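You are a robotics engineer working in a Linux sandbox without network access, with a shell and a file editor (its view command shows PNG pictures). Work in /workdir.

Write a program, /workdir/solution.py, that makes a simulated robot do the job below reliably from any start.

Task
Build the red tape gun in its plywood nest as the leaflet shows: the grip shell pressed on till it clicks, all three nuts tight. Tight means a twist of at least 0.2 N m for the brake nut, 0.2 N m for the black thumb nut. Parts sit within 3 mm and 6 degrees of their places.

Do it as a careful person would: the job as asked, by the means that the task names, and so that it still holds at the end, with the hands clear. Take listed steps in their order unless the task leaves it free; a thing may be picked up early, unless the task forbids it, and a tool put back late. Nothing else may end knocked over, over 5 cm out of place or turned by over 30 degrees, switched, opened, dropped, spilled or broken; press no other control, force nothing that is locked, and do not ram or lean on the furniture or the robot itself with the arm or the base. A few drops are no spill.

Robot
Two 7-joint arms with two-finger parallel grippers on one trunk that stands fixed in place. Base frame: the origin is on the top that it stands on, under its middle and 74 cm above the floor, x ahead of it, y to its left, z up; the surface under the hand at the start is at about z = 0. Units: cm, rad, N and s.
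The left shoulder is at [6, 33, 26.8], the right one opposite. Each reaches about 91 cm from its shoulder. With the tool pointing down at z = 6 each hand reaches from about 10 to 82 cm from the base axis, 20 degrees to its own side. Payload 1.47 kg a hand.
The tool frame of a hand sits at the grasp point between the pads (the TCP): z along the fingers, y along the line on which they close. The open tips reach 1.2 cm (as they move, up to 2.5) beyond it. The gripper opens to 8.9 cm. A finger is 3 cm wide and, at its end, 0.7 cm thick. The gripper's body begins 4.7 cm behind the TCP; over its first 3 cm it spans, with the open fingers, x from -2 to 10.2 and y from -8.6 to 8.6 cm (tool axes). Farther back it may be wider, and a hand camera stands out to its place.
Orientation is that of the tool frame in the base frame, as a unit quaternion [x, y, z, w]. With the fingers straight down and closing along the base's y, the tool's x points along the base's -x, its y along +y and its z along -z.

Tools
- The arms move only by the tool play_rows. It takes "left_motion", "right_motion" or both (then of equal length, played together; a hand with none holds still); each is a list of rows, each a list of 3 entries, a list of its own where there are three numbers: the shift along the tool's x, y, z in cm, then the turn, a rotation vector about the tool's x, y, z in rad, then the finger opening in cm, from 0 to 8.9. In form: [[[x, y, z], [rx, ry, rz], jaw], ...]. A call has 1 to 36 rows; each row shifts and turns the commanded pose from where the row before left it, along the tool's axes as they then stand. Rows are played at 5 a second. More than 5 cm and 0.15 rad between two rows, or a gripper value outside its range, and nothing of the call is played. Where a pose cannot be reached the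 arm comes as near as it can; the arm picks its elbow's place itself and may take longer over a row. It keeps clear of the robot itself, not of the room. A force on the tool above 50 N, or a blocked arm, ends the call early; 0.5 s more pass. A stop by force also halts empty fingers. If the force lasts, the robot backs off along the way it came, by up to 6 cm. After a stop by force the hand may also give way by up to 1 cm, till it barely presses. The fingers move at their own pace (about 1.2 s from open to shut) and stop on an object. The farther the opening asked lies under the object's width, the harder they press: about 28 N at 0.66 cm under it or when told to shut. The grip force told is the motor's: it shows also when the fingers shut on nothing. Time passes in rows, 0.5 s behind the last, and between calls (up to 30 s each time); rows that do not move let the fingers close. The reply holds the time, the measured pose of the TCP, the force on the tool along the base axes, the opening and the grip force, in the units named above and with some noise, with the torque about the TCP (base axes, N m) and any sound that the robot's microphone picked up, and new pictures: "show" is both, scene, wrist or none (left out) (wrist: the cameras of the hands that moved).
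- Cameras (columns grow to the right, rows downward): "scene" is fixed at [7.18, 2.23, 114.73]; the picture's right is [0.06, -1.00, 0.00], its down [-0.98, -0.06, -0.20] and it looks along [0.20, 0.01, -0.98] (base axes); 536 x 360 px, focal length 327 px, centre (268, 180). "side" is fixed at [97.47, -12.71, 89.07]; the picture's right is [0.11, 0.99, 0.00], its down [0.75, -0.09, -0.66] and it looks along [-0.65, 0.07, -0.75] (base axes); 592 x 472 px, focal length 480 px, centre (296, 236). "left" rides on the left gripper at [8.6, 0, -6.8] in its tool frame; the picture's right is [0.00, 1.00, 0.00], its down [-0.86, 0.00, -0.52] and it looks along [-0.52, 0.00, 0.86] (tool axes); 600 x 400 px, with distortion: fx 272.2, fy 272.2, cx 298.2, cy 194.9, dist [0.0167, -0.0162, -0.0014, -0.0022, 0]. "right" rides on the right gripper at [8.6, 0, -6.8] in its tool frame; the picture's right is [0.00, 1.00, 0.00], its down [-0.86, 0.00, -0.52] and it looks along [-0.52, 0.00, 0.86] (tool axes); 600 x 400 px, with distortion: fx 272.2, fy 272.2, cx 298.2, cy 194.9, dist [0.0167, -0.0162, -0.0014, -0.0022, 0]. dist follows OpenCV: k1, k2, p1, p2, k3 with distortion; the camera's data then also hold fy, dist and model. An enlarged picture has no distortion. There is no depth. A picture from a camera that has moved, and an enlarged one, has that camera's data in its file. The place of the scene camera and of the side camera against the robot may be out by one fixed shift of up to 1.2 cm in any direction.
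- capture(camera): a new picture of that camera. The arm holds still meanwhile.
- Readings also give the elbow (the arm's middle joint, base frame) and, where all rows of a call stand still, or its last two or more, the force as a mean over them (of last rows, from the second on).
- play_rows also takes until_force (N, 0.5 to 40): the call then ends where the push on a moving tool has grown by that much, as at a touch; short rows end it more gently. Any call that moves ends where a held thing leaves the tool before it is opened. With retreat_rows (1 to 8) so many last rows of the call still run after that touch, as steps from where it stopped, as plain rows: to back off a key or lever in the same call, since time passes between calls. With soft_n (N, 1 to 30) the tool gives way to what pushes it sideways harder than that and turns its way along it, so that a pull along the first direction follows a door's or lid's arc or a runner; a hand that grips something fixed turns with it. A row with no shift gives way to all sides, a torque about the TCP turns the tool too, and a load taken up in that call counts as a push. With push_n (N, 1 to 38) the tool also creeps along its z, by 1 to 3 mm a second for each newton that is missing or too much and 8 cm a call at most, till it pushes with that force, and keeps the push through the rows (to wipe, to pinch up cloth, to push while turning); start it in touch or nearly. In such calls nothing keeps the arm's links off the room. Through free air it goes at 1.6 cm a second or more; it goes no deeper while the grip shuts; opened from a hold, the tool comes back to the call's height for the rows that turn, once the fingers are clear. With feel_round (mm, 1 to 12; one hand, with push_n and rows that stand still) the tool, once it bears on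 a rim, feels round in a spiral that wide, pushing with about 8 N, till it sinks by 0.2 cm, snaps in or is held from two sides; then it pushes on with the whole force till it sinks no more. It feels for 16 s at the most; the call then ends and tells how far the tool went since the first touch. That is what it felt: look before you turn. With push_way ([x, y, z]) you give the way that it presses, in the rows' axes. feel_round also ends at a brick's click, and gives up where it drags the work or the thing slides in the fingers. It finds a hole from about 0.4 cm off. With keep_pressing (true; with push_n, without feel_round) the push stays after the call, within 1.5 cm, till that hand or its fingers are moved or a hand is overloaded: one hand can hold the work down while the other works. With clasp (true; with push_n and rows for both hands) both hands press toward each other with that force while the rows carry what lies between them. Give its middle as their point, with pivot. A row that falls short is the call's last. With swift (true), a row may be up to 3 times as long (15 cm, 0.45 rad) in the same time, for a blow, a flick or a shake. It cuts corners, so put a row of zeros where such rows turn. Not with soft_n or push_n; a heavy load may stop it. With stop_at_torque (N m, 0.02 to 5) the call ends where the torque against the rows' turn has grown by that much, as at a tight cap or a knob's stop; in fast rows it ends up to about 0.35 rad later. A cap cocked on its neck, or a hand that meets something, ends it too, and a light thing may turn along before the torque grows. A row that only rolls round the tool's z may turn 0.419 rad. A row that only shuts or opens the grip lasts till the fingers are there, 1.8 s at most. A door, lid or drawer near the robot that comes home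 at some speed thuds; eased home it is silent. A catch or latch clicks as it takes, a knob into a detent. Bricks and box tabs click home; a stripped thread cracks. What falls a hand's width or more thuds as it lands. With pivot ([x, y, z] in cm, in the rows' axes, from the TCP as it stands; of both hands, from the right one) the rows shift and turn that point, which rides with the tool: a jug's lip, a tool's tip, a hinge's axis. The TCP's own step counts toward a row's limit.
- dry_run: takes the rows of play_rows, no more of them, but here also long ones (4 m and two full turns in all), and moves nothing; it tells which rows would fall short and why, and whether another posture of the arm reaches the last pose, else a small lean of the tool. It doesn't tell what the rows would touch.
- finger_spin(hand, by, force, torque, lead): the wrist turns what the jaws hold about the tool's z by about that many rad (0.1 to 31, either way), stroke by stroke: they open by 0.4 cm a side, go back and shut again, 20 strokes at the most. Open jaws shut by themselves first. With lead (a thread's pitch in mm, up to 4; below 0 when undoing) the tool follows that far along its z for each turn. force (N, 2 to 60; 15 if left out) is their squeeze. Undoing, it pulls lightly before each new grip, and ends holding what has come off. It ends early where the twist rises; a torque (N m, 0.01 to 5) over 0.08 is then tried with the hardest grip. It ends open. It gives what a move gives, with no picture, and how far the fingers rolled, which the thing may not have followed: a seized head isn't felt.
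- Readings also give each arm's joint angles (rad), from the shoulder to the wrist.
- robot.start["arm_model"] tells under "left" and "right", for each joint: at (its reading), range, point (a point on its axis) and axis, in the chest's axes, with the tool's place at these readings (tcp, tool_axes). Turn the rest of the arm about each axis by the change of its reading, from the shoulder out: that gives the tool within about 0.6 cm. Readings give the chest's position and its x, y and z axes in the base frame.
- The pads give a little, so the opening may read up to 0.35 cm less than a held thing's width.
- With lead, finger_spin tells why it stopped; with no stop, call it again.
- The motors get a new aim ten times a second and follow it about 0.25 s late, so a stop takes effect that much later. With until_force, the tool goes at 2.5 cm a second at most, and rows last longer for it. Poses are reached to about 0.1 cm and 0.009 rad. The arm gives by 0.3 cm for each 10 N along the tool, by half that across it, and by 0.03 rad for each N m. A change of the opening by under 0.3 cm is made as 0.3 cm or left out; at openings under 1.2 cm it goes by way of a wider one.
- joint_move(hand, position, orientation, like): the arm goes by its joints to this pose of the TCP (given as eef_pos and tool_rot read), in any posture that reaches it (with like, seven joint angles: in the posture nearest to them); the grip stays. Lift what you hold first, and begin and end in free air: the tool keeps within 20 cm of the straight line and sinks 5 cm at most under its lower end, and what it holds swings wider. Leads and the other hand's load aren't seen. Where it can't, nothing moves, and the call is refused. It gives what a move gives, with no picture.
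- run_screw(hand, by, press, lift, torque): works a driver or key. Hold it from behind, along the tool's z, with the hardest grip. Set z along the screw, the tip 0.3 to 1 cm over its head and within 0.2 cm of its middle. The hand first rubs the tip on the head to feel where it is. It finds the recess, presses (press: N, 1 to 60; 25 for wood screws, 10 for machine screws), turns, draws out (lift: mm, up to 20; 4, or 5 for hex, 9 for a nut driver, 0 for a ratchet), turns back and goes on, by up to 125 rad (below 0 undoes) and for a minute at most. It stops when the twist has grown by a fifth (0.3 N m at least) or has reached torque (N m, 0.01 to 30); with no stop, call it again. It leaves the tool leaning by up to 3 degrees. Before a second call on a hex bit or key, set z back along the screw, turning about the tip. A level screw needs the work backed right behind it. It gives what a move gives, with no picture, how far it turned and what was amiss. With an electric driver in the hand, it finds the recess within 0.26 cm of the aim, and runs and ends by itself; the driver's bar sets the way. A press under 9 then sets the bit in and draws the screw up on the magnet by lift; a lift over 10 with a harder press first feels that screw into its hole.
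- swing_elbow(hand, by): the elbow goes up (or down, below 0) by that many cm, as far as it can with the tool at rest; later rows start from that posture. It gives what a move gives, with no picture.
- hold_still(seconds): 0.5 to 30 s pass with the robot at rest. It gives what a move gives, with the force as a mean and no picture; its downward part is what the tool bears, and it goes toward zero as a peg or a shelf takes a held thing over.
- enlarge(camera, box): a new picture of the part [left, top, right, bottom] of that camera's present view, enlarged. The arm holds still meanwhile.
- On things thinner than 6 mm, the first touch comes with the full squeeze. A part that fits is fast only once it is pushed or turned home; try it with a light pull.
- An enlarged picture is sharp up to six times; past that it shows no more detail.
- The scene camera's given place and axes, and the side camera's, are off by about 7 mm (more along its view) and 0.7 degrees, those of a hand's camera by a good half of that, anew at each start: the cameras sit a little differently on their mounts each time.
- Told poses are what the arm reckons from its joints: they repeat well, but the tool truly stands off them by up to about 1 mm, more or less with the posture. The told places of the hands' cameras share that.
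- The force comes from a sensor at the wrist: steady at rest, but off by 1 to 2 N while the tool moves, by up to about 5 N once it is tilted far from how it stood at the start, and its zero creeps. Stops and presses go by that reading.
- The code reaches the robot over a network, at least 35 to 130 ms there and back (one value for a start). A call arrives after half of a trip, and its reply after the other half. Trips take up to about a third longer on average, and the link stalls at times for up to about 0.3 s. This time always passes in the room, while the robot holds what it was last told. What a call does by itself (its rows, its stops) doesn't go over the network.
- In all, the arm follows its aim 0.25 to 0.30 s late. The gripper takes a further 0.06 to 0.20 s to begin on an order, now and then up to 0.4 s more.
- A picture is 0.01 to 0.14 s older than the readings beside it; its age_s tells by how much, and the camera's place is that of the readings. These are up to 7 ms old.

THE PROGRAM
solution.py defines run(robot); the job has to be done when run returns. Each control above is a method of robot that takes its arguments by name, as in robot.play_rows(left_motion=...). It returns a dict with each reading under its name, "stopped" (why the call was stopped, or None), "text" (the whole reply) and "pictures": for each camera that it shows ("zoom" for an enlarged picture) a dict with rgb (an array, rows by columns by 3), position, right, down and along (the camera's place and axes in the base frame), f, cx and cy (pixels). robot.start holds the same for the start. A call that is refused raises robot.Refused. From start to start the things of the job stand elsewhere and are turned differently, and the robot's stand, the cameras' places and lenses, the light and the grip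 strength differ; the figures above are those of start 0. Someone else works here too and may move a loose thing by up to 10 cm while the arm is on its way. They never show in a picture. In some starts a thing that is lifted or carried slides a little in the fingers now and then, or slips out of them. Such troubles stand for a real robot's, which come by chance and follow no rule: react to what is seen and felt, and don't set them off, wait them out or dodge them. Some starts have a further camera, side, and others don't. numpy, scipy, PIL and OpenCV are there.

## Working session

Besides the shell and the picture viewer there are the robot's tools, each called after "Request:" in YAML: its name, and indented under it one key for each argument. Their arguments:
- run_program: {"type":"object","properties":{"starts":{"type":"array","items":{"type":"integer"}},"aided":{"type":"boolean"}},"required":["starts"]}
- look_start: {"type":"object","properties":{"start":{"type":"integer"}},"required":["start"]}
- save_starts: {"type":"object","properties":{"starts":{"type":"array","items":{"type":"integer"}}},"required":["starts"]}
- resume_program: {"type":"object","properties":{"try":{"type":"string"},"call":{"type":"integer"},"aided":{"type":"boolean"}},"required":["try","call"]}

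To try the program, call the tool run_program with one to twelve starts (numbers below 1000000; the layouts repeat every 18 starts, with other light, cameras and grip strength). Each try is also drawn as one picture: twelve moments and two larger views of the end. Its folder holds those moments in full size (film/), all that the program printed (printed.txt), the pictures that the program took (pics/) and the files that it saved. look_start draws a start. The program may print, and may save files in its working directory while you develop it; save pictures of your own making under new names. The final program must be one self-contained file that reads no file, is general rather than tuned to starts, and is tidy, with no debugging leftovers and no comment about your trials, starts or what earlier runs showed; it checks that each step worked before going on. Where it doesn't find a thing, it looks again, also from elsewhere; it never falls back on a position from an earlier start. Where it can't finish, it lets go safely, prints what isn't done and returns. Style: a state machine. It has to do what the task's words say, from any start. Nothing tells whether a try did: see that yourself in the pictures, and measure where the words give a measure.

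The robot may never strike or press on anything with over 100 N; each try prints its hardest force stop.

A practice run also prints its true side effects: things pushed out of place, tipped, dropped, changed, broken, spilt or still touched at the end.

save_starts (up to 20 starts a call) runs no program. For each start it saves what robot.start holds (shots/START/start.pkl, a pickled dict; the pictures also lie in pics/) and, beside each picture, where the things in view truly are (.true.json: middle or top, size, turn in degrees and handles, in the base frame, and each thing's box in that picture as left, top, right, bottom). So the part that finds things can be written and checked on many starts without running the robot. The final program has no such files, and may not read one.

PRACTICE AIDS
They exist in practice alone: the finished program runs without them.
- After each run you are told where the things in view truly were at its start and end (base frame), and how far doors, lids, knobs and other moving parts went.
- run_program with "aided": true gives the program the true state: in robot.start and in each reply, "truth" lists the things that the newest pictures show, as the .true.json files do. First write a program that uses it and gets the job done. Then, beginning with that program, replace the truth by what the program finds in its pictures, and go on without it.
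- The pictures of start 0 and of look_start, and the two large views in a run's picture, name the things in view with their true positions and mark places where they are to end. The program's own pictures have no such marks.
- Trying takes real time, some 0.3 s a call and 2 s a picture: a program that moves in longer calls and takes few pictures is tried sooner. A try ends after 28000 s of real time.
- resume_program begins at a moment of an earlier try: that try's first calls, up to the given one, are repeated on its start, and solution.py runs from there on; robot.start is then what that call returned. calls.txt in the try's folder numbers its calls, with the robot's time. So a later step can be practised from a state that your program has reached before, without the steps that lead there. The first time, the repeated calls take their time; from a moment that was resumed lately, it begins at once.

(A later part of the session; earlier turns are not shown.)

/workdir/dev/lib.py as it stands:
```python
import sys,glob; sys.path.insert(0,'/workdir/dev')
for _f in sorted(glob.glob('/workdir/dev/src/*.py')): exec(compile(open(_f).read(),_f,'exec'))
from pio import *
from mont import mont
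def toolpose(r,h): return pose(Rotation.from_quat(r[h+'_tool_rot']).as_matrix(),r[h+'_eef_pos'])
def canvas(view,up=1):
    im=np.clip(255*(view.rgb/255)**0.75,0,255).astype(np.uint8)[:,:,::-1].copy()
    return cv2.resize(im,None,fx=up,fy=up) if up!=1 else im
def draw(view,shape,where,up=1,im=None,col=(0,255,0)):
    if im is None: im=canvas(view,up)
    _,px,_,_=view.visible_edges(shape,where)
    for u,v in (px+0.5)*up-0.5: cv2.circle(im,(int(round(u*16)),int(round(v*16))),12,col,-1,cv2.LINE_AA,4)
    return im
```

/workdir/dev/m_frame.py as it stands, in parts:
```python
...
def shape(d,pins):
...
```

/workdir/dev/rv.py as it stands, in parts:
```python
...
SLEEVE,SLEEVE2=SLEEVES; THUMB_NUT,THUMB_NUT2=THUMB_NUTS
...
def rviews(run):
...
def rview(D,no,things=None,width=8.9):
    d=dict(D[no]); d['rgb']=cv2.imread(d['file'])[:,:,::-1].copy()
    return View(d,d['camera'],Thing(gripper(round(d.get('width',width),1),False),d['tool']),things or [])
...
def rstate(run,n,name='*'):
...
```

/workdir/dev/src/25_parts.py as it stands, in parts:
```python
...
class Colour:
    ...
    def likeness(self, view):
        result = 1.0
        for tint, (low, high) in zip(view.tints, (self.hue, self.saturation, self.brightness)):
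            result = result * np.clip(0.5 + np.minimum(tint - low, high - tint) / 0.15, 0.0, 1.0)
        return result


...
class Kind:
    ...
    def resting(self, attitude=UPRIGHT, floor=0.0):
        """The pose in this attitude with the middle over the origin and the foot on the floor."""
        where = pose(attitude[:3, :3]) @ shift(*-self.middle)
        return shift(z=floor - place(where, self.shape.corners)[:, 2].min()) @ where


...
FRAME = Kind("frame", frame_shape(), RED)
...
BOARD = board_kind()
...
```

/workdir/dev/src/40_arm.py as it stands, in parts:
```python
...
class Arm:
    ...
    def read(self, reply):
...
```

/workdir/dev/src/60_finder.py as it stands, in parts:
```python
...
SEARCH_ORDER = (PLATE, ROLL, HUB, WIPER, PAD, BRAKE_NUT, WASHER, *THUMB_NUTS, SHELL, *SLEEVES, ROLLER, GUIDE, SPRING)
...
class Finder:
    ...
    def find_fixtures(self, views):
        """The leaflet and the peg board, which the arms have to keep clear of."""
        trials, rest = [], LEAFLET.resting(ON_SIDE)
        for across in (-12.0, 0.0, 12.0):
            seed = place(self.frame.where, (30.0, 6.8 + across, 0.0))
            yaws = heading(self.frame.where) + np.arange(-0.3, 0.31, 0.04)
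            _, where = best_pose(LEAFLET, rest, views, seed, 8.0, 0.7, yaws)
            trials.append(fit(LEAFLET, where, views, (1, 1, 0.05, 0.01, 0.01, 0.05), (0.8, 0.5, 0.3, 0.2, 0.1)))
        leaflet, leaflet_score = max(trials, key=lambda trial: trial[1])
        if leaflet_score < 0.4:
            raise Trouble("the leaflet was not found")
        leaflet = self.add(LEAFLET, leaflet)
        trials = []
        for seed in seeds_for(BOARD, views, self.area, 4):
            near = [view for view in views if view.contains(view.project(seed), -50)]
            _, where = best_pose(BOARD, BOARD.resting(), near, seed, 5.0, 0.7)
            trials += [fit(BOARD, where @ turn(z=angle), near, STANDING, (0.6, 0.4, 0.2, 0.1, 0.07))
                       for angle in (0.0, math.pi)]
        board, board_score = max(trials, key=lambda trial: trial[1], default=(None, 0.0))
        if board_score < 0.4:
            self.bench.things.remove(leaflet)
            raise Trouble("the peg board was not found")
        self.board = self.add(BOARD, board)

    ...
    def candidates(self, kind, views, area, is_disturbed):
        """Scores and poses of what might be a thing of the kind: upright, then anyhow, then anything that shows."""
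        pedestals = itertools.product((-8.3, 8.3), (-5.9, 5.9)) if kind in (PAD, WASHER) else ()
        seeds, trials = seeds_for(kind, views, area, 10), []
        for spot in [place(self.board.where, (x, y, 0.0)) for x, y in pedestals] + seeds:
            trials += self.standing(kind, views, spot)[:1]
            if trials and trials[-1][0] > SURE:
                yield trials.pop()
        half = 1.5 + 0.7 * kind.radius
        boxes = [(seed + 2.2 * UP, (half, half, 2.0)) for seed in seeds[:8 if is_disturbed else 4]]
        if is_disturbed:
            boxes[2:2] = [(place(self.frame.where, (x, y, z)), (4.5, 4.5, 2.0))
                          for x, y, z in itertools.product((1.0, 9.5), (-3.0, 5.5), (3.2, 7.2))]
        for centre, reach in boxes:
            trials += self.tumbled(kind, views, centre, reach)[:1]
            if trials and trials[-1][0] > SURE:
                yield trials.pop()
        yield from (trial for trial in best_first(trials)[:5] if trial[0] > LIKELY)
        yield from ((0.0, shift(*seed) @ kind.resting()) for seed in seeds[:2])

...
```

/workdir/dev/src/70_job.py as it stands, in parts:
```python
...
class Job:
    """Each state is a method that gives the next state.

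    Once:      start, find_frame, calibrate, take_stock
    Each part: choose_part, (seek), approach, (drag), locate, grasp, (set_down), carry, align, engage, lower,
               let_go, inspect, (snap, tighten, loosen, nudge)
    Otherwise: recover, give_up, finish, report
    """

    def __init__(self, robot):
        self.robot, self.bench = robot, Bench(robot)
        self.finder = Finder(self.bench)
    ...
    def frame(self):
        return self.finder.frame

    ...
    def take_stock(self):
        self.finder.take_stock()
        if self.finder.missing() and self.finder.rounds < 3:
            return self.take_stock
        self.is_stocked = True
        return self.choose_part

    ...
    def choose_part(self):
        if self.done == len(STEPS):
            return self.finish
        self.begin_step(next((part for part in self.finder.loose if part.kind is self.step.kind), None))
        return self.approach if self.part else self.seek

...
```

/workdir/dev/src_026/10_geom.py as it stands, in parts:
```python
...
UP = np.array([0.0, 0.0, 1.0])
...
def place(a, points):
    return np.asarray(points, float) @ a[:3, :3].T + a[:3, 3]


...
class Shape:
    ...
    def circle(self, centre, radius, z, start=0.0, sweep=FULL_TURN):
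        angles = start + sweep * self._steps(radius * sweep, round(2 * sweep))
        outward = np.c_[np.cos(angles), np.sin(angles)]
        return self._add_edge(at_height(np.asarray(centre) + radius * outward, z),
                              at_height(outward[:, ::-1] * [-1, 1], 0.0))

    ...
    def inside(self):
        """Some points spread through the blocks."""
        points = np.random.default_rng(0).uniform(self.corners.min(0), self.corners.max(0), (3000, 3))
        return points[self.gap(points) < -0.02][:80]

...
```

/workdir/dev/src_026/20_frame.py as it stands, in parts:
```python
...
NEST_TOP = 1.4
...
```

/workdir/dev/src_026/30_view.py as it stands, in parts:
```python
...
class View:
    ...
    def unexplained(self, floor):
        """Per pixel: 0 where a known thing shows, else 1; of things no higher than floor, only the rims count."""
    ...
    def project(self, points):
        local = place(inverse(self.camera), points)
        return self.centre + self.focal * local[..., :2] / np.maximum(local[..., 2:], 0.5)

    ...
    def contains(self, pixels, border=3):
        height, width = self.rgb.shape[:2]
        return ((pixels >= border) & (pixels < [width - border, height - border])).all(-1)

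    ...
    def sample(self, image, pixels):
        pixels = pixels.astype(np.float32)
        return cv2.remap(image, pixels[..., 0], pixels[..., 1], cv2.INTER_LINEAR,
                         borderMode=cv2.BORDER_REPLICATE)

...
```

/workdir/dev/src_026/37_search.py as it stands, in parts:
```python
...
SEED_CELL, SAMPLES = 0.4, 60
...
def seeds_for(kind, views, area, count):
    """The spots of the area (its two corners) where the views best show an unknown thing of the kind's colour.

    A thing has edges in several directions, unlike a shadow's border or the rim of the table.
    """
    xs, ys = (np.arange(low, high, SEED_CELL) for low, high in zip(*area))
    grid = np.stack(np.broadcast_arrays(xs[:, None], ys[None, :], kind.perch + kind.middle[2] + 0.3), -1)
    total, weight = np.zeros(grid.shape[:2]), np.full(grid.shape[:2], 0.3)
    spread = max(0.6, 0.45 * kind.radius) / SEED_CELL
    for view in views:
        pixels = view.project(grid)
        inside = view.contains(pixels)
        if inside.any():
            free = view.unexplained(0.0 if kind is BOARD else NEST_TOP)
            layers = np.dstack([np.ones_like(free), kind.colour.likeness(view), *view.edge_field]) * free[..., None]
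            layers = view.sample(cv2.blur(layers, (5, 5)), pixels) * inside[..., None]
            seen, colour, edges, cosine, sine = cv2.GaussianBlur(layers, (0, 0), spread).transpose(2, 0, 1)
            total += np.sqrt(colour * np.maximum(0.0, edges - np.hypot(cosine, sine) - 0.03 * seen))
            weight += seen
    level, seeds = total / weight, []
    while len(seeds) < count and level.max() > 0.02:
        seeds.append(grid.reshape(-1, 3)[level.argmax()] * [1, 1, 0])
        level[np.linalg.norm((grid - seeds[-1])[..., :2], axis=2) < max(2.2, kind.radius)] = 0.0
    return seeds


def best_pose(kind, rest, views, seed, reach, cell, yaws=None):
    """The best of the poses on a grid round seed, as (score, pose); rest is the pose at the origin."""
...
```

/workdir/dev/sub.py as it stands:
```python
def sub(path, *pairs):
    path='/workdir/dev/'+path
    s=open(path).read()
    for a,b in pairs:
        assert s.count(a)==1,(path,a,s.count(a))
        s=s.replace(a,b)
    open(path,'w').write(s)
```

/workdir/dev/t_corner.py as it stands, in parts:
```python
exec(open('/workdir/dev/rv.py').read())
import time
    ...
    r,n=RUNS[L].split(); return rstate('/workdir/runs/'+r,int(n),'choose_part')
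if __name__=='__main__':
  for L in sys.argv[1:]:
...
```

View /tmp/a.png

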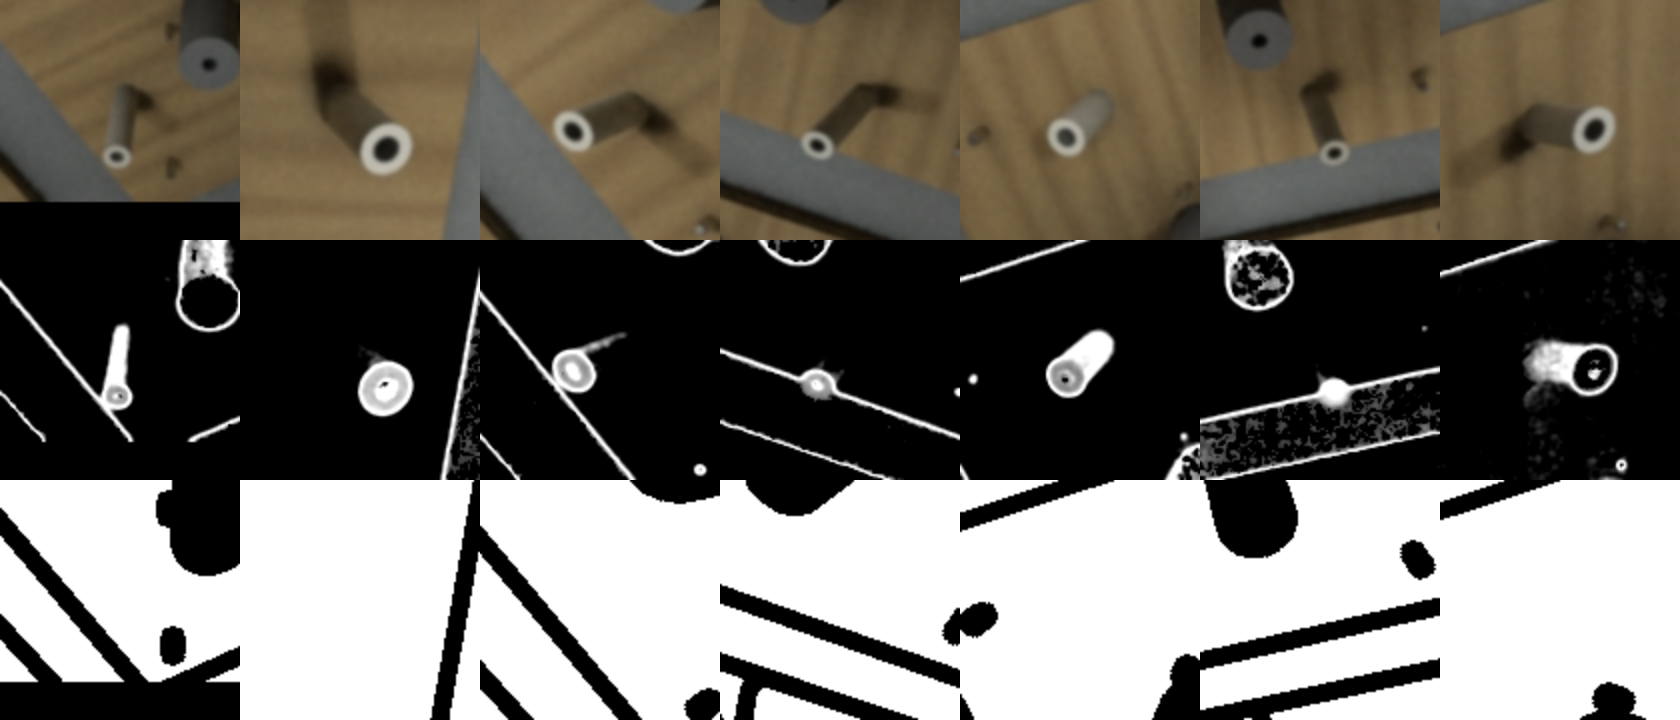

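```bash
cd /workdir; cat > /tmp/s2.py <<'E'
exec(open('/workdir/dev/rv.py').read())
run='runs/026_start12'
D=rviews(run); j=rstate(run,257,'take_stock')
ims=[]
n=42
ids=[d['no'] for d in D if d['state']==n][:18]
views=[rview(D,i,j.bench.things) for i in ids]
S=seeds_for(SLEEVE2,views,j.finder.area,10)
for i,v in zip(ids,views):
    P=[v.project(s+2.9*UP) for s in S]
    if any(v.contains(p,0) for p in P):
        im=np.clip(255*(v.rgb/255)**0.7,0,255).astype(np.uint8)[:,:,::-1].copy()
        m=v.unexplained(NEST_TOP)<0.5; im[m]=(im[m]*0.7+np.array([70,0,0])).astype(np.uint8)
        for p in P: cv2.circle(im,tuple(p.astype(int)),6,(0,0,255),1)
        cv2.putText(im,str(i),(5,20),0,.6,(0,255,255),1)
        ims.append(im)
while len(ims)%3: ims.append(ims[0]*0)
cv2.imwrite('/tmp/a.png',np.vstack([np.hstack(ims[k:k+3]) for k in range(0,len(ims),3)]))
print(len(ims))
E
python /tmp/s2.py
```

```text
6
```

View /tmp/a.png

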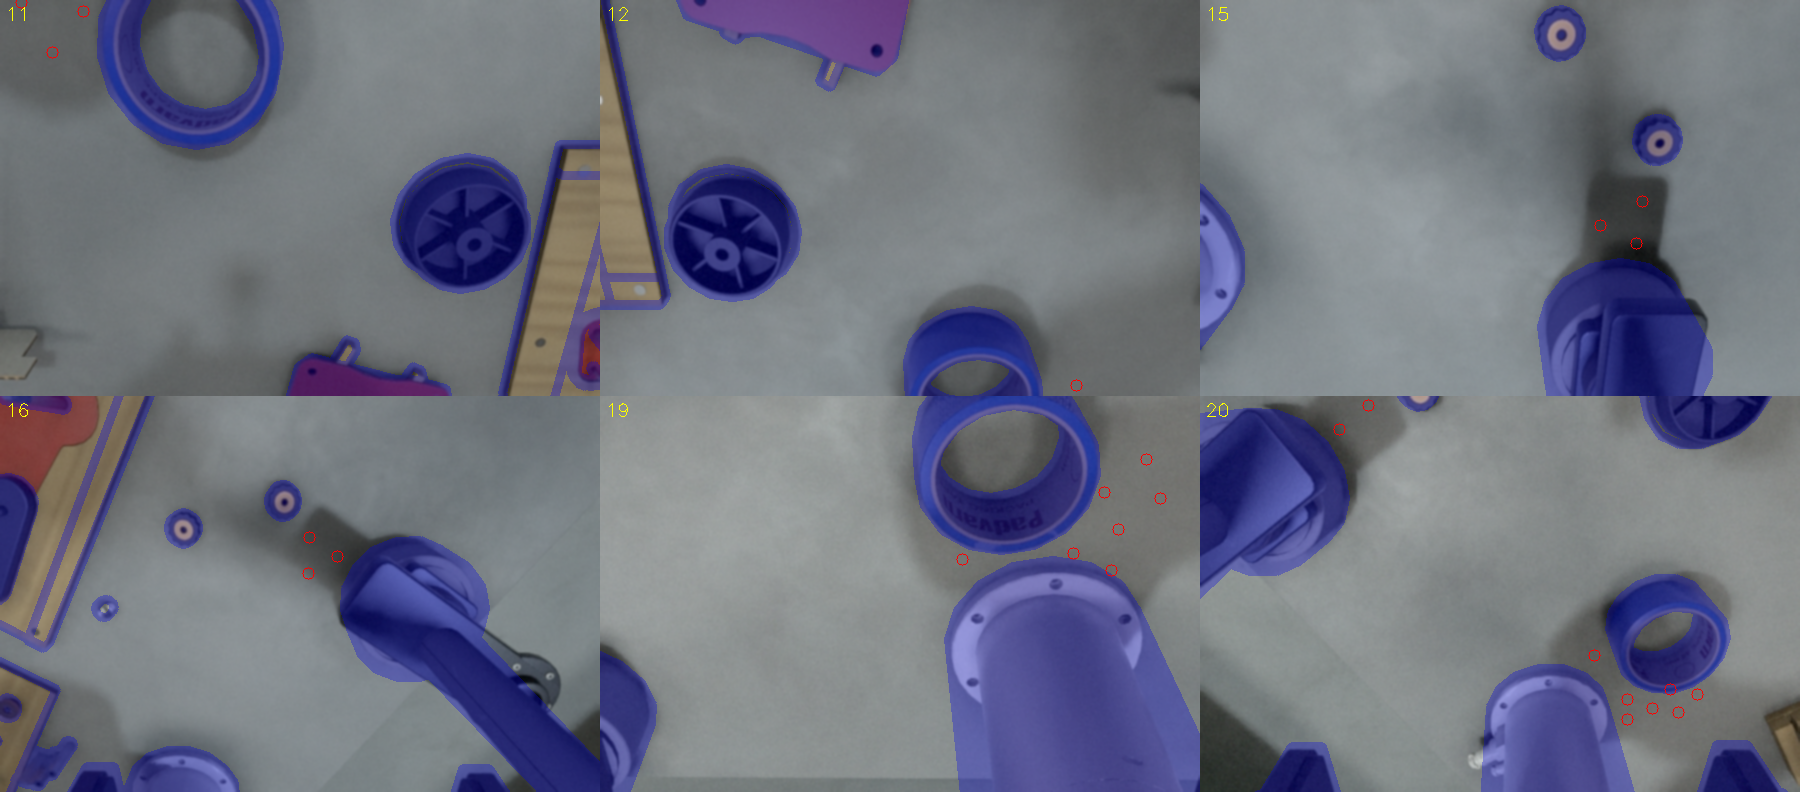

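```bash
cd /workdir; cat dev/t_seed.py; ls -d runs/*/ | while read r; do [ -f $r/views.pkl ] && ls $r/st_*take_stock.pkl 2>/dev/null | head -1; done; for r in runs/02[3-7]*; do echo $r $(grep -c take_stock $r/out.txt) $(grep -m1 choose_part $r/out.txt); done
```

```text
exec(open('/workdir/dev/t_stats.py').read().split("if __name__")[0])
B=pickle.load(open('dev/big.pkl','rb')); P=pickle.load(open('dev/poses.pkl','rb'))
src=open('/workdir/dev/src/37_search.py').read().replace("    level, seeds = total / weight, []\n","    level, seeds = total / weight, []; global LV; LV=level.copy()\n"); exec(src)
ims=[]
for s in (0,6,7,8,10,13):
    things=robot_stand(); V,fr=survey(s,things); b=B[s][1]
    things+=[Thing(FRAME,fr),Thing(NEST,fr),Thing(LEAFLET,B[s][0]),Thing(BOARD,b)]
    things+=[Thing(K[n],w) for n,w in P[s] if K[n] not in(ROLLER,GUIDE,SPRING)]
    fc=place(fr,(5,6.8,0)); area=((-6,fc[1]-49),(70,fc[1]+49))
    sd=seeds_for(ROLLER,V,area,2.5,8)
    im=cv2.cvtColor(np.clip(LV*500,0,255).astype(np.uint8),cv2.COLOR_GRAY2BGR); im=cv2.resize(im,None,fx=2.4,fy=2.4)
    f=lambda p:(int((p[1]-area[0][1])*6),int((p[0]-area[0][0])*6))
    for i,p in enumerate(sd): cv2.putText(im,str(i),f(p),0,.5,(0,255,255),1)
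    for n,w in P[s]:
        if K[n] in(ROLLER,GUIDE,SPRING): cv2.circle(im,f(place(w,K[n].middle)),14,(0,0,255),1)
    ims.append(im[:455,:585])
cv2.imwrite('pics/m.png',np.vstack([np.hstack(ims[:3]),np.hstack(ims[3:])]))
runs/013_start0//st_0043_take_stock.pkl
runs/016_start1//st_0045_take_stock.pkl
runs/016_start2//st_0042_take_stock.pkl
runs/016_start3//st_0045_take_stock.pkl
runs/016_start4//st_0041_take_stock.pkl
runs/016_start5//st_0045_take_stock.pkl
runs/016_start8//st_0088_take_stock.pkl
runs/019_start1//st_0044_take_stock.pkl
runs/019_start3//st_0044_take_stock.pkl
runs/019_start6//st_0045_take_stock.pkl
runs/019_start8//st_0088_take_stock.pkl
runs/020_start1//st_0045_take_stock.pkl
runs/020_start3//st_0045_take_stock.pkl
runs/020_start6//st_0045_take_stock.pkl
runs/020_start8//st_0069_take_stock.pkl
runs/023_start16//st_0042_take_stock.pkl
runs/023_start6//st_0045_take_stock.pkl
runs/023_start7//st_0042_take_stock.pkl
runs/023_start9//st_0043_take_stock.pkl
runs/024_start13//st_0048_take_stock.pkl
runs/024_start14//st_0042_take_stock.pkl
runs/024_start16//st_0042_take_stock.pkl
runs/024_start7//st_0042_take_stock.pkl
runs/025_start10//st_0048_take_stock.pkl
runs/025_start2//st_0042_take_stock.pkl
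runs/025_start4//st_0041_take_stock.pkl
runs/025_start5//st_0044_take_stock.pkl
runs/026_start0//st_0045_take_stock.pkl
runs/026_start11//st_0042_take_stock.pkl
runs/026_start12//st_0042_take_stock.pkl
runs/026_start15//st_0043_take_stock.pkl
runs/023_start16 1 [196 t=399.2 cpu=69] choose_part grip shell
runs/023_start6 1 [198 t=417.6 cpu=58] choose_part grip shell
runs/023_start7 1 [162 t=369.3 cpu=68] choose_part grip shell
runs/023_start9 1 [176 t=372.2 cpu=68] choose_part grip shell
runs/024_start13 1 [203 t=421.9 cpu=66] choose_part grip shell
runs/024_start14 1 [176 t=354.8 cpu=44] choose_part grip shell
runs/024_start16 1 [187 t=396.1 cpu=71] choose_part grip shell
runs/024_start7 1 [166 t=350.5 cpu=58] choose_part grip shell
runs/025_start10 1 [189 t=426.8 cpu=90] choose_part grip shell
runs/025_start2 2 [282 t=510.8 cpu=64] choose_part grip shell
runs/025_start4 2 [221 t=399.8 cpu=41] choose_part grip shell
runs/025_start5 2 [213 t=442.4 cpu=59] choose_part grip shell
runs/026_start0 1 [123 t=270.6 cpu=71] choose_part grip shell
runs/026_start11 1 [198 t=509.1 cpu=199] choose_part grip shell
runs/026_start12 3 [417 t=852.9 cpu=263] choose_part grip shell
runs/026_start15 1 [170 t=434.3 cpu=158] choose_part grip shell
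runs/027_start0
runs/027_start11grep: runs/027_start0/out.txt: No such file or directory
grep: runs/027_start0/out.txt: No such file or directory
grep: runs/027_start11/out.txt: No such file or directory
grep: runs/027_start11/out.txt: No such file or directory
```

```bash
cd /workdir; cat > dev/t_rank.py <<'E'
"""rank of the true seed for each kind over recorded first surveys"""
exec(open('/workdir/dev/rv.py').read())
import re,time
def levels(kind,views,area,heights,floors):
    xs, ys = (np.arange(low, high, SEED_CELL) for low, high in zip(*area))
    spread = max(0.6, 0.45 * kind.radius) / SEED_CELL
    out={}
    LL=[]
    for view in views:
        free = view.unexplained(NEST_TOP)
        LL.append(cv2.blur(np.dstack([np.ones_like(free), kind.colour.likeness(view), *view.edge_field]) * free[..., None],(5,5)))
    for hn,h in heights.items():
        grid = np.stack(np.broadcast_arrays(xs[:, None], ys[None, :], h), -1)
        tot={f:0 for f in floors}; weight=0.3
        for view,layers in zip(views,LL):
            pixels = view.project(grid); inside = view.contains(pixels)
            if inside.any():
                layers = view.sample(layers, pixels) * inside[..., None]
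                seen, colour, edges, cosine, sine = cv2.GaussianBlur(layers, (0, 0), spread).transpose(2, 0, 1)
                for f in floors: tot[f]=tot[f]+np.sqrt(np.maximum(0,colour) * np.maximum(0.0, edges - np.hypot(cosine, sine) - f * seen))
                weight=weight+seen
        for f in floors: out[hn,f]=tot[f]/weight
    return grid,out
def rank(kind,grid,level,T):
    level=level.copy(); best_false=0
    for k in range(30):
        if level.max()<=0.02: break
        s=grid.reshape(-1,3)[level.argmax()]
        if any(np.linalg.norm(s[:2]-t[:2])<1.0+0.6*kind.radius for t in T): return k
        level[np.linalg.norm((grid - s)[..., :2], axis=2) < max(2.2, kind.radius)] = 0.0
    return 30
RUNS=['020_start1','020_start3','020_start8','023_start16','023_start6','023_start7','023_start9','024_start13','024_start14','025_start10','025_start2','025_start4','025_start5','026_start0','026_start11','026_start12','026_start15']
if __name__=='__main__':
  R={}
  for r in RUNS[int(sys.argv[1])::2]:
    run='runs/'+r; D=rviews(run)
    n0=int(sorted(glob.glob(run+'/st_*take_stock.pkl'))[0].split('st_')[1][:4]); n1=int(sorted(glob.glob(run+'/st_*choose_part.pkl'))[0].split('st_')[1][:4])
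    j=rstate(run,n1,'choose_part'); allt=list(j.bench.things); loose=list(j.finder.loose)
    things=[t for t in allt if t not in loose]
    views=[rview(D,i,things) for i in [d['no'] for d in D if d['state']==n0][:18]]
    for kind in SEARCH_ORDER:
        left=[t for t in loose if t.kind.name==kind.name and t not in things]
        if not left: print(r,'no',kind.name); continue
        H={'mid':kind.perch+kind.middle[2]+0.3,'top':kind.perch+2*kind.middle[2]+0.3}
        grid,L=levels(kind,views,j.finder.area,H,(0.03,0.06,0.1))
        for f in (0.03,0.06,0.1): L['max',f]=np.maximum(L['mid',f],L['top',f])
        res={k:rank(kind,grid,l,[t.centre for t in left]) for k,l in L.items()}
        R[r,SEARCH_ORDER.index(kind)]=res
        if max(res.values())>2: print(r,kind.name,list(res.values()),flush=True)
        things.append(min(left,key=lambda t:-L['mid',0.03][tuple(np.unravel_index(np.linalg.norm((grid-t.centre)[...,:2],axis=2).argmin(),grid.shape[:2]))]))
  print(list(res)); print(np.sum([list(v.values()) for v in R.values()],0))
E
(OMP_NUM_THREADS=1 python dev/t_rank.py 0 > /tmp/r0.txt 2>&1 &  OMP_NUM_THREADS=1 python dev/t_rank.py 1 > /tmp/r1.txt 2>&1; wait); cat /tmp/r0.txt /tmp/r1.txt
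```

```text
020_start1 brake pad [3, 3, 2, 3, 3, 3, 3, 3, 3]
020_start8 spacer sleeve [2, 2, 1, 5, 5, 5, 4, 4, 3]
020_start8 rubber roller [2, 3, 3, 4, 4, 4, 2, 4, 4]
023_start6 rubber roller [6, 6, 6, 6, 6, 6, 6, 6, 6]
023_start9 spacer sleeve [3, 3, 4, 2, 2, 2, 4, 3, 3]
023_start9 spacer sleeve [5, 4, 4, 2, 2, 2, 4, 3, 3]
024_start14 brake pad [3, 2, 1, 1, 1, 1, 1, 1, 1]
024_start14 spacer sleeve [4, 4, 4, 5, 5, 5, 6, 6, 5]
025_start2 spacer sleeve [30, 30, 26, 9, 6, 4, 18, 10, 7]
025_start5 tape guide [3, 3, 3, 2, 2, 2, 3, 3, 3]
026_start15 tape roll [0, 0, 0, 3, 3, 3, 0, 0, 0]
[('mid', 0.03), ('mid', 0.06), ('mid', 0.1), ('top', 0.03), ('top', 0.06), ('top', 0.1), ('max', 0.03), ('max', 0.06), ('max', 0.1)]
[108 107  95  91  86  80 100  91  80]
020_start3 grip shell [10, 9, 5, 10, 9, 5, 10, 10, 6]
023_start16 tape roll [1, 1, 0, 9, 9, 1, 2, 2, 1]
023_start7 spacer sleeve [1, 2, 5, 2, 2, 3, 1, 3, 4]
024_start13 rubber roller [8, 8, 6, 5, 5, 5, 10, 10, 8]
025_start10 side plate [3, 3, 2, 3, 3, 2, 3, 3, 2]
025_start10 rubber roller [4, 5, 5, 7, 7, 7, 4, 5, 6]
025_start4 tape roll [0, 0, 0, 4, 3, 2, 0, 0, 0]
025_start4 spacer sleeve [3, 3, 3, 6, 3, 3, 8, 5, 5]
025_start4 tape guide [2, 2, 2, 3, 3, 2, 2, 2, 2]
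026_start0 rubber roller [3, 3, 3, 3, 3, 3, 4, 3, 3]
026_start12 grip shell [3, 1, 1, 3, 2, 1, 3, 1, 1]
026_start12 spacer sleeve [0, 0, 0, 3, 2, 1, 0, 0, 0]
026_start12 spacer sleeve [18, 13, 4, 5, 3, 2, 7, 4, 3]
[('mid', 0.03), ('mid', 0.06), ('mid', 0.1), ('top', 0.03), ('top', 0.06), ('top', 0.1), ('max', 0.03), ('max', 0.06), ('max', 0.1)]
[ 94  86  69 108  96  74  93  84  75]
```

```bash
cd /workdir; cat dev/sub.py; cd dev; cat > /tmp/e.py <<'E'
from sub import sub
sub('src/37_search.py',
('''    grid = np.stack(np.broadcast_arrays(xs[:, None], ys[None, :], kind.perch + kind.middle[2] + 0.3), -1)
    total, weight = np.zeros(grid.shape[:2]), np.full(grid.shape[:2], 0.3)
''','''    heights = kind.perch + 0.3 + kind.middle[2] * np.array((0.2, 1.0, 2.0) if kind.middle[2] > 2.0 else (1.0,))
    grids = np.stack(np.broadcast_arrays(xs[:, None], ys, heights[:, None, None]), -1)
    totals, weights = np.zeros(grids.shape[:3]), np.full(grids.shape[:3], 0.3)
'''),
('''        pixels = view.project(grid)
        inside = view.contains(pixels)
        if inside.any():
            free = view.unexplained(0.0 if kind is BOARD else NEST_TOP)
            layers = np.dstack([np.ones_like(free), kind.colour.likeness(view), *view.edge_field]) * free[..., None]
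            layers = view.sample(cv2.blur(layers, (5, 5)), pixels) * inside[..., None]
            seen, colour, edges, cosine, sine = cv2.GaussianBlur(layers, (0, 0), spread).transpose(2, 0, 1)
            total += np.sqrt(colour * np.maximum(0.0, edges - np.hypot(cosine, sine) - 0.03 * seen))
            weight += seen
    level, seeds = total / weight, []
''','''        free = view.unexplained(0.0 if kind is BOARD else NEST_TOP)
        layers = np.dstack([np.ones_like(free), kind.colour.likeness(view), *view.edge_field]) * free[..., None]
        layers = cv2.blur(layers, (5, 5))
        for pixels, total, weight in zip(view.project(grids), totals, weights):
            samples = view.sample(layers, pixels) * view.contains(pixels)[..., None]
            seen, colour, edges, cosine, sine = cv2.GaussianBlur(samples, (0, 0), spread).transpose(2, 0, 1)
            total += np.sqrt(np.maximum(0.0, colour * (edges - np.hypot(cosine, sine) - 0.1 * seen)))
            weight += seen
    grid, level, seeds = grids[0], (totals / weights).max(0), []
'''))
E
PYTHONPATH=. python /tmp/e.py; cd ..; cat > dev/t_rank2.py <<'E'
exec(open('/workdir/dev/t_rank.py').read().split("if __name__")[0])
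tot=0
for r in RUNS[int(sys.argv[1])::2]:
    run='runs/'+r; D=rviews(run)
    n0=int(sorted(glob.glob(run+'/st_*take_stock.pkl'))[0].split('st_')[1][:4]); n1=int(sorted(glob.glob(run+'/st_*choose_part.pkl'))[0].split('st_')[1][:4])
    j=rstate(run,n1,'choose_part'); allt=list(j.bench.things); loose=list(j.finder.loose)
    things=[t for t in allt if t not in loose and t.kind is not BOARD]
    views=[rview(D,i,things) for i in [d['no'] for d in D if d['state']==n0][:18]]
    S=seeds_for(BOARD,views,j.finder.area,4); out=[('board',[round(float(np.linalg.norm((s-j.finder.board.centre)[:2])),1) for s in S])]
    things.append(j.finder.board)
    fv=[rview(D,0,j.bench.stand)]
    out.append(('frame',[round(float(np.linalg.norm((s-place(j.frame.where,(5.5,1.5,0)))[:2])),1) for s in seeds_for(FRAME,fv,((0.0, -80.0), (70.0, 80.0)), 5)]))
    for kind in SEARCH_ORDER:
        left=[t for t in loose if t.kind.name==kind.name and t not in things]
        if not left: continue
        S=seeds_for(kind,views,j.finder.area,20)
        k,t=next(((k,t) for k,s in enumerate(S) for t in left if np.linalg.norm((s-t.centre)[:2])<1+0.6*kind.radius),(30,left[0]))
        things.append(t); tot+=k
        if k>3: out.append((kind.name,k))
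    print(r,out,flush=True)
print(tot)
E
(OMP_NUM_THREADS=1 python dev/t_rank2.py 0 > /tmp/r0.txt 2>&1 &  OMP_NUM_THREADS=1 python dev/t_rank2.py 1 > /tmp/r1.txt 2>&1; wait); cat /tmp/r0.txt /tmp/r1.txt
```

```text
def sub(path, *pairs):
    path='/workdir/dev/'+path
    s=open(path).read()
    for a,b in pairs:
        assert s.count(a)==1,(path,a,s.count(a))
        s=s.replace(a,b)
    open(path,'w').write(s)
020_start1 [('board', [1.4, 13.9, 14.6, 15.3]), ('frame', [0.8, 34.6, 30.7, 21.8, 12.6])]
020_start8 [('board', [3.4, 13.3, 11.9, 16.8]), ('frame', [47.5, 1.6, 34.2, 44.2, 56.8]), ('spacer sleeve', 9)]
023_start6 [('board', [3.8, 11.5, 13.3, 18.1]), ('frame', [0.8, 34.6, 29.3, 21.6, 12.8]), ('rubber roller', 9)]
023_start9 [('board', [3.2, 12.7, 12.5, 15.8]), ('frame', [38.3, 2.0, 27.5, 40.7, 23.5]), ('spacer sleeve', 5), ('spacer sleeve', 5)]
024_start14 [('board', [1.9, 13.8, 16.1, 17.1]), ('frame', [1.5, 33.4, 33.3, 14.6, 21.9]), ('spacer sleeve', 5)]
025_start2 [('board', [2.7, 16.0, 13.2, 12.7]), ('frame', [35.5, 1.6, 42.7, 23.9, 32.6]), ('spacer sleeve', 9)]
025_start5 [('board', [2.8, 12.4, 15.8, 14.2]), ('frame', [2.5, 21.4, 35.8, 30.1, 11.2]), ('tape guide', 5)]
026_start11 [('board', [5.6, 10.3, 16.0, 11.3]), ('frame', [33.8, 2.2, 39.5, 22.6, 32.9])]
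026_start15 [('board', [4.7, 11.2, 16.2, 11.8]), ('frame', [1.2, 34.2, 28.3, 23.7, 41.7])]
102
020_start3 [('board', [0.6, 15.8, 15.6, 14.6]), ('frame', [2.1, 21.5, 35.4, 27.8, 11.4]), ('grip shell', 5)]
023_start16 [('board', [1.6, 13.6, 14.8, 14.5]), ('frame', [38.7, 1.2, 37.9, 25.2, 43.8])]
023_start7 [('board', [1.1, 15.9, 14.7, 16.0]), ('frame', [1.8, 33.3, 25.0, 18.0, 38.4])]
024_start13 [('board', [0.4, 15.3, 15.6, 15.5]), ('frame', [33.9, 1.6, 39.8, 24.1, 19.9]), ('rubber roller', 8)]
025_start10 [('board', [1.7, 15.2, 13.8, 13.9]), ('frame', [34.3, 1.5, 22.4, 20.5, 40.6]), ('rubber roller', 5)]
025_start4 [('board', [1.6, 16.8, 15.9, 14.0]), ('frame', [33.1, 1.2, 21.2, 37.9, 25.2]), ('spacer sleeve', 6)]
026_start0 [('board', [2.9, 12.4, 14.8, 13.4]), ('frame', [34.4, 1.7, 25.9, 40.9, 15.2]), ('rubber roller', 4)]
026_start12 [('board', [1.0, 16.2, 15.6, 14.3]), ('frame', [34.4, 0.9, 40.7, 22.0, 25.9]), ('spacer sleeve', 4)]
81
```

```bash
cd /workdir/dev; cat > /tmp/e.py <<'E'
from sub import sub
sub('src/60_finder.py',
("seeds, trials = seeds_for(kind, views, area, 10), []","seeds, trials = seeds_for(kind, views, area, 14), []"),
("best_pose(BOARD, BOARD.resting(), near, seed, 5.0, 0.7)","best_pose(BOARD, BOARD.resting(), near, seed, 7.0, 0.7)"))
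E
PYTHONPATH=. python /tmp/e.py; cd ..; sed -n 1,200p dev/t_corner.py | head -40; cp -r dev/src dev/src_028; python dev/build.py dev extra=dev/exp/drop.py patch='install_drops(job,{0:1,1:1,2:1},5)'
```

```text
exec(open('/workdir/dev/rv.py').read())
import time
RUNS={'1':'020_start1 195','3':'020_start3 321','8':'020_start8 225','16':'023_start16 196','6':'023_start6 198','7':'023_start7 162','9':'023_start9 176','13':'024_start13 203','14':'024_start14 176','10':'025_start10 189','2':'025_start2 282','4':'025_start4 221','5':'025_start5 213','0':'026_start0 123','11':'026_start11 198','12':'026_start12 417','15':'026_start15 170'}
def state(L):
    r,n=RUNS[L].split(); return rstate('/workdir/runs/'+r,int(n),'choose_part')
if __name__=='__main__':
  for L in sys.argv[1:]:
    j=state(L); b=j.bench
    for kind,att in ((WIPER,turn(x=math.pi/2)@turn(z=-.09)),(WIPER,turn(x=-math.pi/2)@turn(z=.09)),(GUIDE,turn(x=-math.pi/2))):
        part=[t for t in b.things if t.kind is kind][0]; b.things.remove(part)
        rest=kind.resting(att); out=[]; t=time.time()
        for ledge in (j.finder.nest,j.finder.board):
            for i,w in enumerate(rests_on_corners(kind,rest,ledge)):
                if b.clearance(Thing(kind,shift(z=.6)@w))<0.4: out.append(' x '); continue
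                P=[p.overlap for a in b.arms for p in picks(b,a,Thing(kind,w),SLOPES[2]) if table_rest(kind,p.grip,p.hold)[0]==STANDS and a.bend(p.tool)>0]
                out.append(f'{max(P):.1f}' if P else ' - ')
                if i%3==2: out.append('|')
        print(L,kind.name[5:],rest[2,:3].round(1),' '.join(out),f'{time.time()-t:.0f}s',flush=True); b.things.append(part)
2455 lines
```

Request:
run_program:
  starts: [20,22,23,26]
  aided: true

```text
start 20: the program ran to its end; ended at 3542 s after 1463 calls; force stops 0; side effects: none; picture: runs/028_start20/film.png
truly, at the start (base frame, cm): brake pad middle [28.7, 36.9, 2.0], turned -91.0 degrees; tape hub middle [24.0, -20.4, 2.0], turned -94.0 degrees; blue tape roll middle [22.6, -35.1, 2.4], turned -84.0 degrees; brake spring middle [37.2, 30.1, 1.6], turned 155.0 degrees; brass washer middle [28.4, 25.1, 2.0], turned -91.0 degrees; tape guide middle [48.9, 44.9, 2.5], turned -17.0 degrees; tape wiper middle [36.4, 21.4, 3.5], turned 169.0 degrees; rubber roller middle [21.3, 17.5, 2.5], turned -70.0 degrees; spacer sleeve middle [31.6, 26.6, 3.6], turned 12.0 degrees; spacer sleeve middle [16.1, 21.8, 2.6], turned -119.0 degrees; side plate middle [40.6, -22.9, 1.4], turned -67.0 degrees; brake nut middle [58.6, -20.0, 0.8], turned -5.0 degrees; black thumb nut middle [58.9, -25.3, 0.8], turned 21.0 degrees; black thumb nut middle [23.8, -11.8, 0.8], turned -27.0 degrees; grip shell middle [38.2, -40.8, 0.9], turned 10.0 degrees; tape gun leaflet middle [60.2, 11.6, 13.3], turned -90.0 degrees
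truly, at the end (base frame, cm): brake pad middle [31.5, -2.7, 1.4], turned -166.0 degrees; tape hub middle [31.5, -2.7, 3.6], turned -78.0 degrees; blue tape roll middle [31.5, -2.8, 4.2], turned 67.0 degrees; brake spring middle [31.5, -2.6, 6.2], turned 120.0 degrees; brass washer middle [31.5, -2.7, 7.0], turned -137.0 degrees; tape guide middle [50.5, 13.9, 2.8], turned -159.0 degrees; tape wiper middle [43.2, -6.6, 3.9], turned -90.0 degrees; rubber roller middle [40.7, -1.4, 3.7], turned -70.0 degrees; spacer sleeve middle [37.9, 3.5, 3.8], turned -34.0 degrees; spacer sleeve middle [39.7, -6.2, 3.8], turned 164.0 degrees; side plate middle [40.4, -1.3, 6.5], turned -89.0 degrees; brake nut middle [31.5, -2.7, 7.9], turned 10.0 degrees; black thumb nut middle [37.9, 3.6, 7.5], turned 21.0 degrees; black thumb nut middle [39.7, -6.2, 7.4], turned -23.0 degrees; grip shell middle [32.6, 9.8, 3.6], turned 90.0 degrees; brown bulb tray middle [34.0, -80.5, 4.0], turned -90.0 degrees
TROUBLE grip shell carry the right arm was stopped on its way: the held thing left the tool
TROUBLE tape wiper carry the left arm was stopped on its way: the held thing left the tool
TROUBLE tape guide carry the left arm was stopped on its way: the held thing left the tool
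TROUBLE tape guide seek the tape guide was not found again
TROUBLE tape guide seek the tape guide was not found again
TROUBLE tape guide seek the tape guide was not found again
TROUBLE tape guide seek the tape guide was not found again
SKIPPED tape guide
The tape gun is built.
 last: report 1463

start 22: the program ran to its end; ended at 2355 s after 1070 calls; force stops 0; side effects: none; picture: runs/028_start22/film.png
truly, at the start (base frame, cm): brake pad middle [27.5, 38.0, 2.0], turned -90.0 degrees; tape hub middle [18.2, 11.4, 2.0], turned 42.0 degrees; blue tape roll middle [21.0, -10.1, 2.4], turned -86.0 degrees; brake spring middle [18.9, 23.3, 0.6], turned 153.0 degrees; brass washer middle [27.5, 26.2, 2.0], turned -90.0 degrees; tape guide middle [16.7, 45.1, 2.5], turned 69.0 degrees; tape wiper middle [33.3, 30.8, 3.5], turned -19.0 degrees; rubber roller middle [30.3, 19.4, 2.5], turned -25.0 degrees; spacer sleeve middle [41.5, 32.2, 3.6], turned -13.0 degrees; spacer sleeve middle [49.6, 19.9, 2.6], turned 53.0 degrees; side plate middle [43.9, -24.5, 1.4], turned -92.0 degrees; brake nut middle [36.5, -15.2, 0.8], turned -145.0 degrees; black thumb nut middle [57.1, -25.0, 0.8], turned -102.0 degrees; black thumb nut middle [25.0, -30.3, 0.8], turned -75.0 degrees; grip shell middle [36.6, -38.4, 0.9], turned 70.0 degrees; tape gun leaflet middle [62.0, 3.4, 13.3], turned -90.0 degrees
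truly, at the end (base frame, cm): brake pad middle [31.5, -2.7, 1.4], turned 146.0 degrees; tape hub middle [31.5, -2.7, 3.6], turned 13.0 degrees; blue tape roll middle [31.6, -2.7, 4.2], turned -86.0 degrees; brake spring middle [31.5, -2.7, 6.2], turned 166.0 degrees; brass washer middle [31.6, -2.7, 7.0], turned -120.0 degrees; tape guide middle [41.1, 0.7, 3.7], turned -89.0 degrees; tape wiper middle [43.2, -6.6, 3.9], turned -90.0 degrees; rubber roller middle [40.7, -1.4, 3.7], turned -42.0 degrees; spacer sleeve middle [37.8, 3.6, 3.8], turned -43.0 degrees; spacer sleeve middle [39.7, -6.3, 3.8], turned -23.0 degrees; side plate middle [40.4, -1.3, 6.5], turned -89.0 degrees; brake nut middle [31.5, -2.7, 7.9], turned -170.0 degrees; black thumb nut middle [37.9, 3.6, 7.5], turned -83.0 degrees; black thumb nut middle [39.7, -6.2, 7.4], turned -54.0 degrees; grip shell middle [32.6, 9.8, 3.6], turned -90.0 degrees; brown bulb tray middle [34.0, -80.5, 4.0], turned -90.0 degrees
TROUBLE grip shell grasp the right arm was stopped on its way: the held thing left the tool
TROUBLE tape wiper carry the left arm was stopped on its way: the held thing left the tool
TROUBLE tape guide grasp the left arm was stopped on its way: the held thing left the tool
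TROUBLE black thumb nut grasp the right arm was stopped on its way: right hand out of reach, approached as far as the arm can: row 1 (row 1:
The tape gun is built.
 last: report 1070

start 23: the program ran to its end; ended at 3004 s after 1329 calls; force stops 0; side effects: none; picture: runs/028_start23/film.png
truly, at the start (base frame, cm): brake pad middle [29.7, 17.8, 2.0], turned -89.0 degrees; tape hub middle [21.5, -31.8, 2.0], turned 73.0 degrees; blue tape roll middle [16.9, -52.2, 2.4], turned -33.0 degrees; brake spring middle [23.7, 6.0, 0.6], turned 142.0 degrees; brass washer middle [29.9, 6.0, 2.0], turned -89.0 degrees; tape guide middle [47.7, 25.2, 2.5], turned 175.0 degrees; tape wiper middle [9.5, -8.0, 2.5], turned -111.0 degrees; rubber roller middle [12.1, 5.9, 2.5], turned -150.0 degrees; spacer sleeve middle [44.2, 8.5, 3.6], turned -139.0 degrees; spacer sleeve middle [49.4, 9.1, 3.6], turned -72.0 degrees; side plate middle [45.7, -40.5, 1.4], turned -102.0 degrees; brake nut middle [44.8, -57.5, 0.8], turned -177.0 degrees; black thumb nut middle [33.7, -60.3, 0.8], turned -117.0 degrees; black thumb nut middle [27.2, -41.5, 0.8], turned -165.0 degrees; grip shell middle [58.0, -55.4, 0.9], turned -13.0 degrees; peg board middle [38.1, 12.0, 1.2], turned -89.0 degrees
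truly, at the end (base frame, cm): brake pad middle [31.5, -22.7, 1.4], turned -133.0 degrees; tape hub middle [31.4, -22.7, 3.6], turned 83.0 degrees; blue tape roll middle [31.3, -22.6, 4.2], turned 12.0 degrees; brake spring middle [31.5, -22.6, 6.2], turned 70.0 degrees; brass washer middle [31.5, -22.6, 7.0], turned -130.0 degrees; tape guide middle [41.2, -19.2, 3.7], turned -90.0 degrees; tape wiper middle [43.1, -26.6, 3.9], turned -90.0 degrees; rubber roller middle [40.7, -21.4, 3.7], turned 105.0 degrees; spacer sleeve middle [39.6, -26.2, 3.8], turned -170.0 degrees; spacer sleeve middle [37.8, -16.4, 3.8], turned -161.0 degrees; side plate middle [40.4, -21.3, 6.5], turned -90.0 degrees; brake nut middle [31.5, -22.6, 7.9], turned -156.0 degrees; black thumb nut middle [39.7, -26.2, 7.4], turned -174.0 degrees; black thumb nut middle [37.8, -16.4, 7.5], turned -141.0 degrees; grip shell middle [32.6, -10.1, 3.6], turned 90.0 degrees; short divider middle [28.0, -75.5, 3.9], turned -90.0 degrees
TROUBLE grip shell grasp the right arm was stopped on its way: the held thing left the tool
TROUBLE tape wiper carry the right arm was stopped on its way: the held thing left the tool
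TROUBLE tape guide carry the left arm was stopped on its way: the held thing left the tool
TROUBLE tape guide seek the tape guide was not found again
The tape gun is built.
 last: report 1329

start 26: the program ran to its end; ended at 8438 s after 4219 calls; force stops 0; side effects: none; picture: runs/028_start26/film.png
truly, at the start (base frame, cm): brake pad middle [22.0, 73.3, 2.0], turned -91.0 degrees; tape hub middle [18.1, 16.9, 2.0], turned 17.0 degrees; blue tape roll middle [-1.5, 13.3, 2.4], turned -139.0 degrees; brake spring middle [46.0, 83.2, 0.6], turned 10.0 degrees; brass washer middle [21.7, 61.5, 2.0], turned -91.0 degrees; tape guide middle [13.2, 69.9, 2.5], turned 86.0 degrees; tape wiper middle [39.3, 55.6, 1.7], turned 141.0 degrees; rubber roller middle [17.6, 44.7, 2.5], turned 161.0 degrees; spacer sleeve middle [12.8, 45.0, 2.6], turned -39.0 degrees; spacer sleeve middle [44.1, 68.9, 2.6], turned 170.0 degrees; side plate middle [29.6, 12.5, 1.4], turned -98.0 degrees; brake nut middle [38.1, 16.6, 0.8], turned 9.0 degrees; black thumb nut middle [15.9, -2.6, 0.8], turned -45.0 degrees; black thumb nut middle [48.4, 2.4, 0.8], turned -17.0 degrees; grip shell middle [30.9, -4.3, 0.9], turned 137.0 degrees; long divider middle [35.0, -20.5, 3.9], turned -90.0 degrees
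truly, at the end (base frame, cm): brake pad middle [26.4, 32.3, 1.6], turned -156.0 degrees; tape hub middle [26.5, 32.3, 5.1], turned -89.0 degrees; blue tape roll middle [26.5, 32.2, 5.6], turned 113.0 degrees; brake spring middle [27.4, 34.1, 4.0], turned 76.0 degrees; brass washer middle [26.6, 32.3, 7.2], turned 165.0 degrees; tape guide middle [36.2, 35.5, 3.7], turned -90.0 degrees; tape wiper middle [38.2, 28.2, 3.9], turned -88.0 degrees; rubber roller middle [35.8, 33.4, 3.8], turned 119.0 degrees; spacer sleeve middle [34.7, 28.7, 3.9], turned 22.0 degrees; spacer sleeve middle [33.0, 38.5, 3.9], turned 109.0 degrees; side plate middle [35.4, 33.6, 6.6], turned -90.0 degrees; brake nut middle [26.6, 32.3, 8.2], turned -23.0 degrees; black thumb nut middle [34.7, 28.7, 7.6], turned 12.0 degrees; black thumb nut middle [33.0, 38.5, 7.5], turned 8.0 degrees; grip shell middle [24.3, 40.1, 2.4], turned -74.0 degrees; blue candle bulb box middle [20.5, -64.5, 5.0], turned -94.0 degrees
TROUBLE brake spring drag no hand can take the brake spring
TROUBLE brake spring drag no hand can take the brake spring
TROUBLE brake spring drag no hand can take the brake spring
TROUBLE brake spring drag no hand can take the brake spring
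TROUBLE brake spring seek the brake spring was not found again
TROUBLE brake spring drag no hand can take the brake spring
TROUBLE brake spring seek the brake spring was not found again
SKIPPED brake spring
The tape gun is built.
In doubt: the brake nut is fast, but seems to sit too high.
 last: report 4219
```

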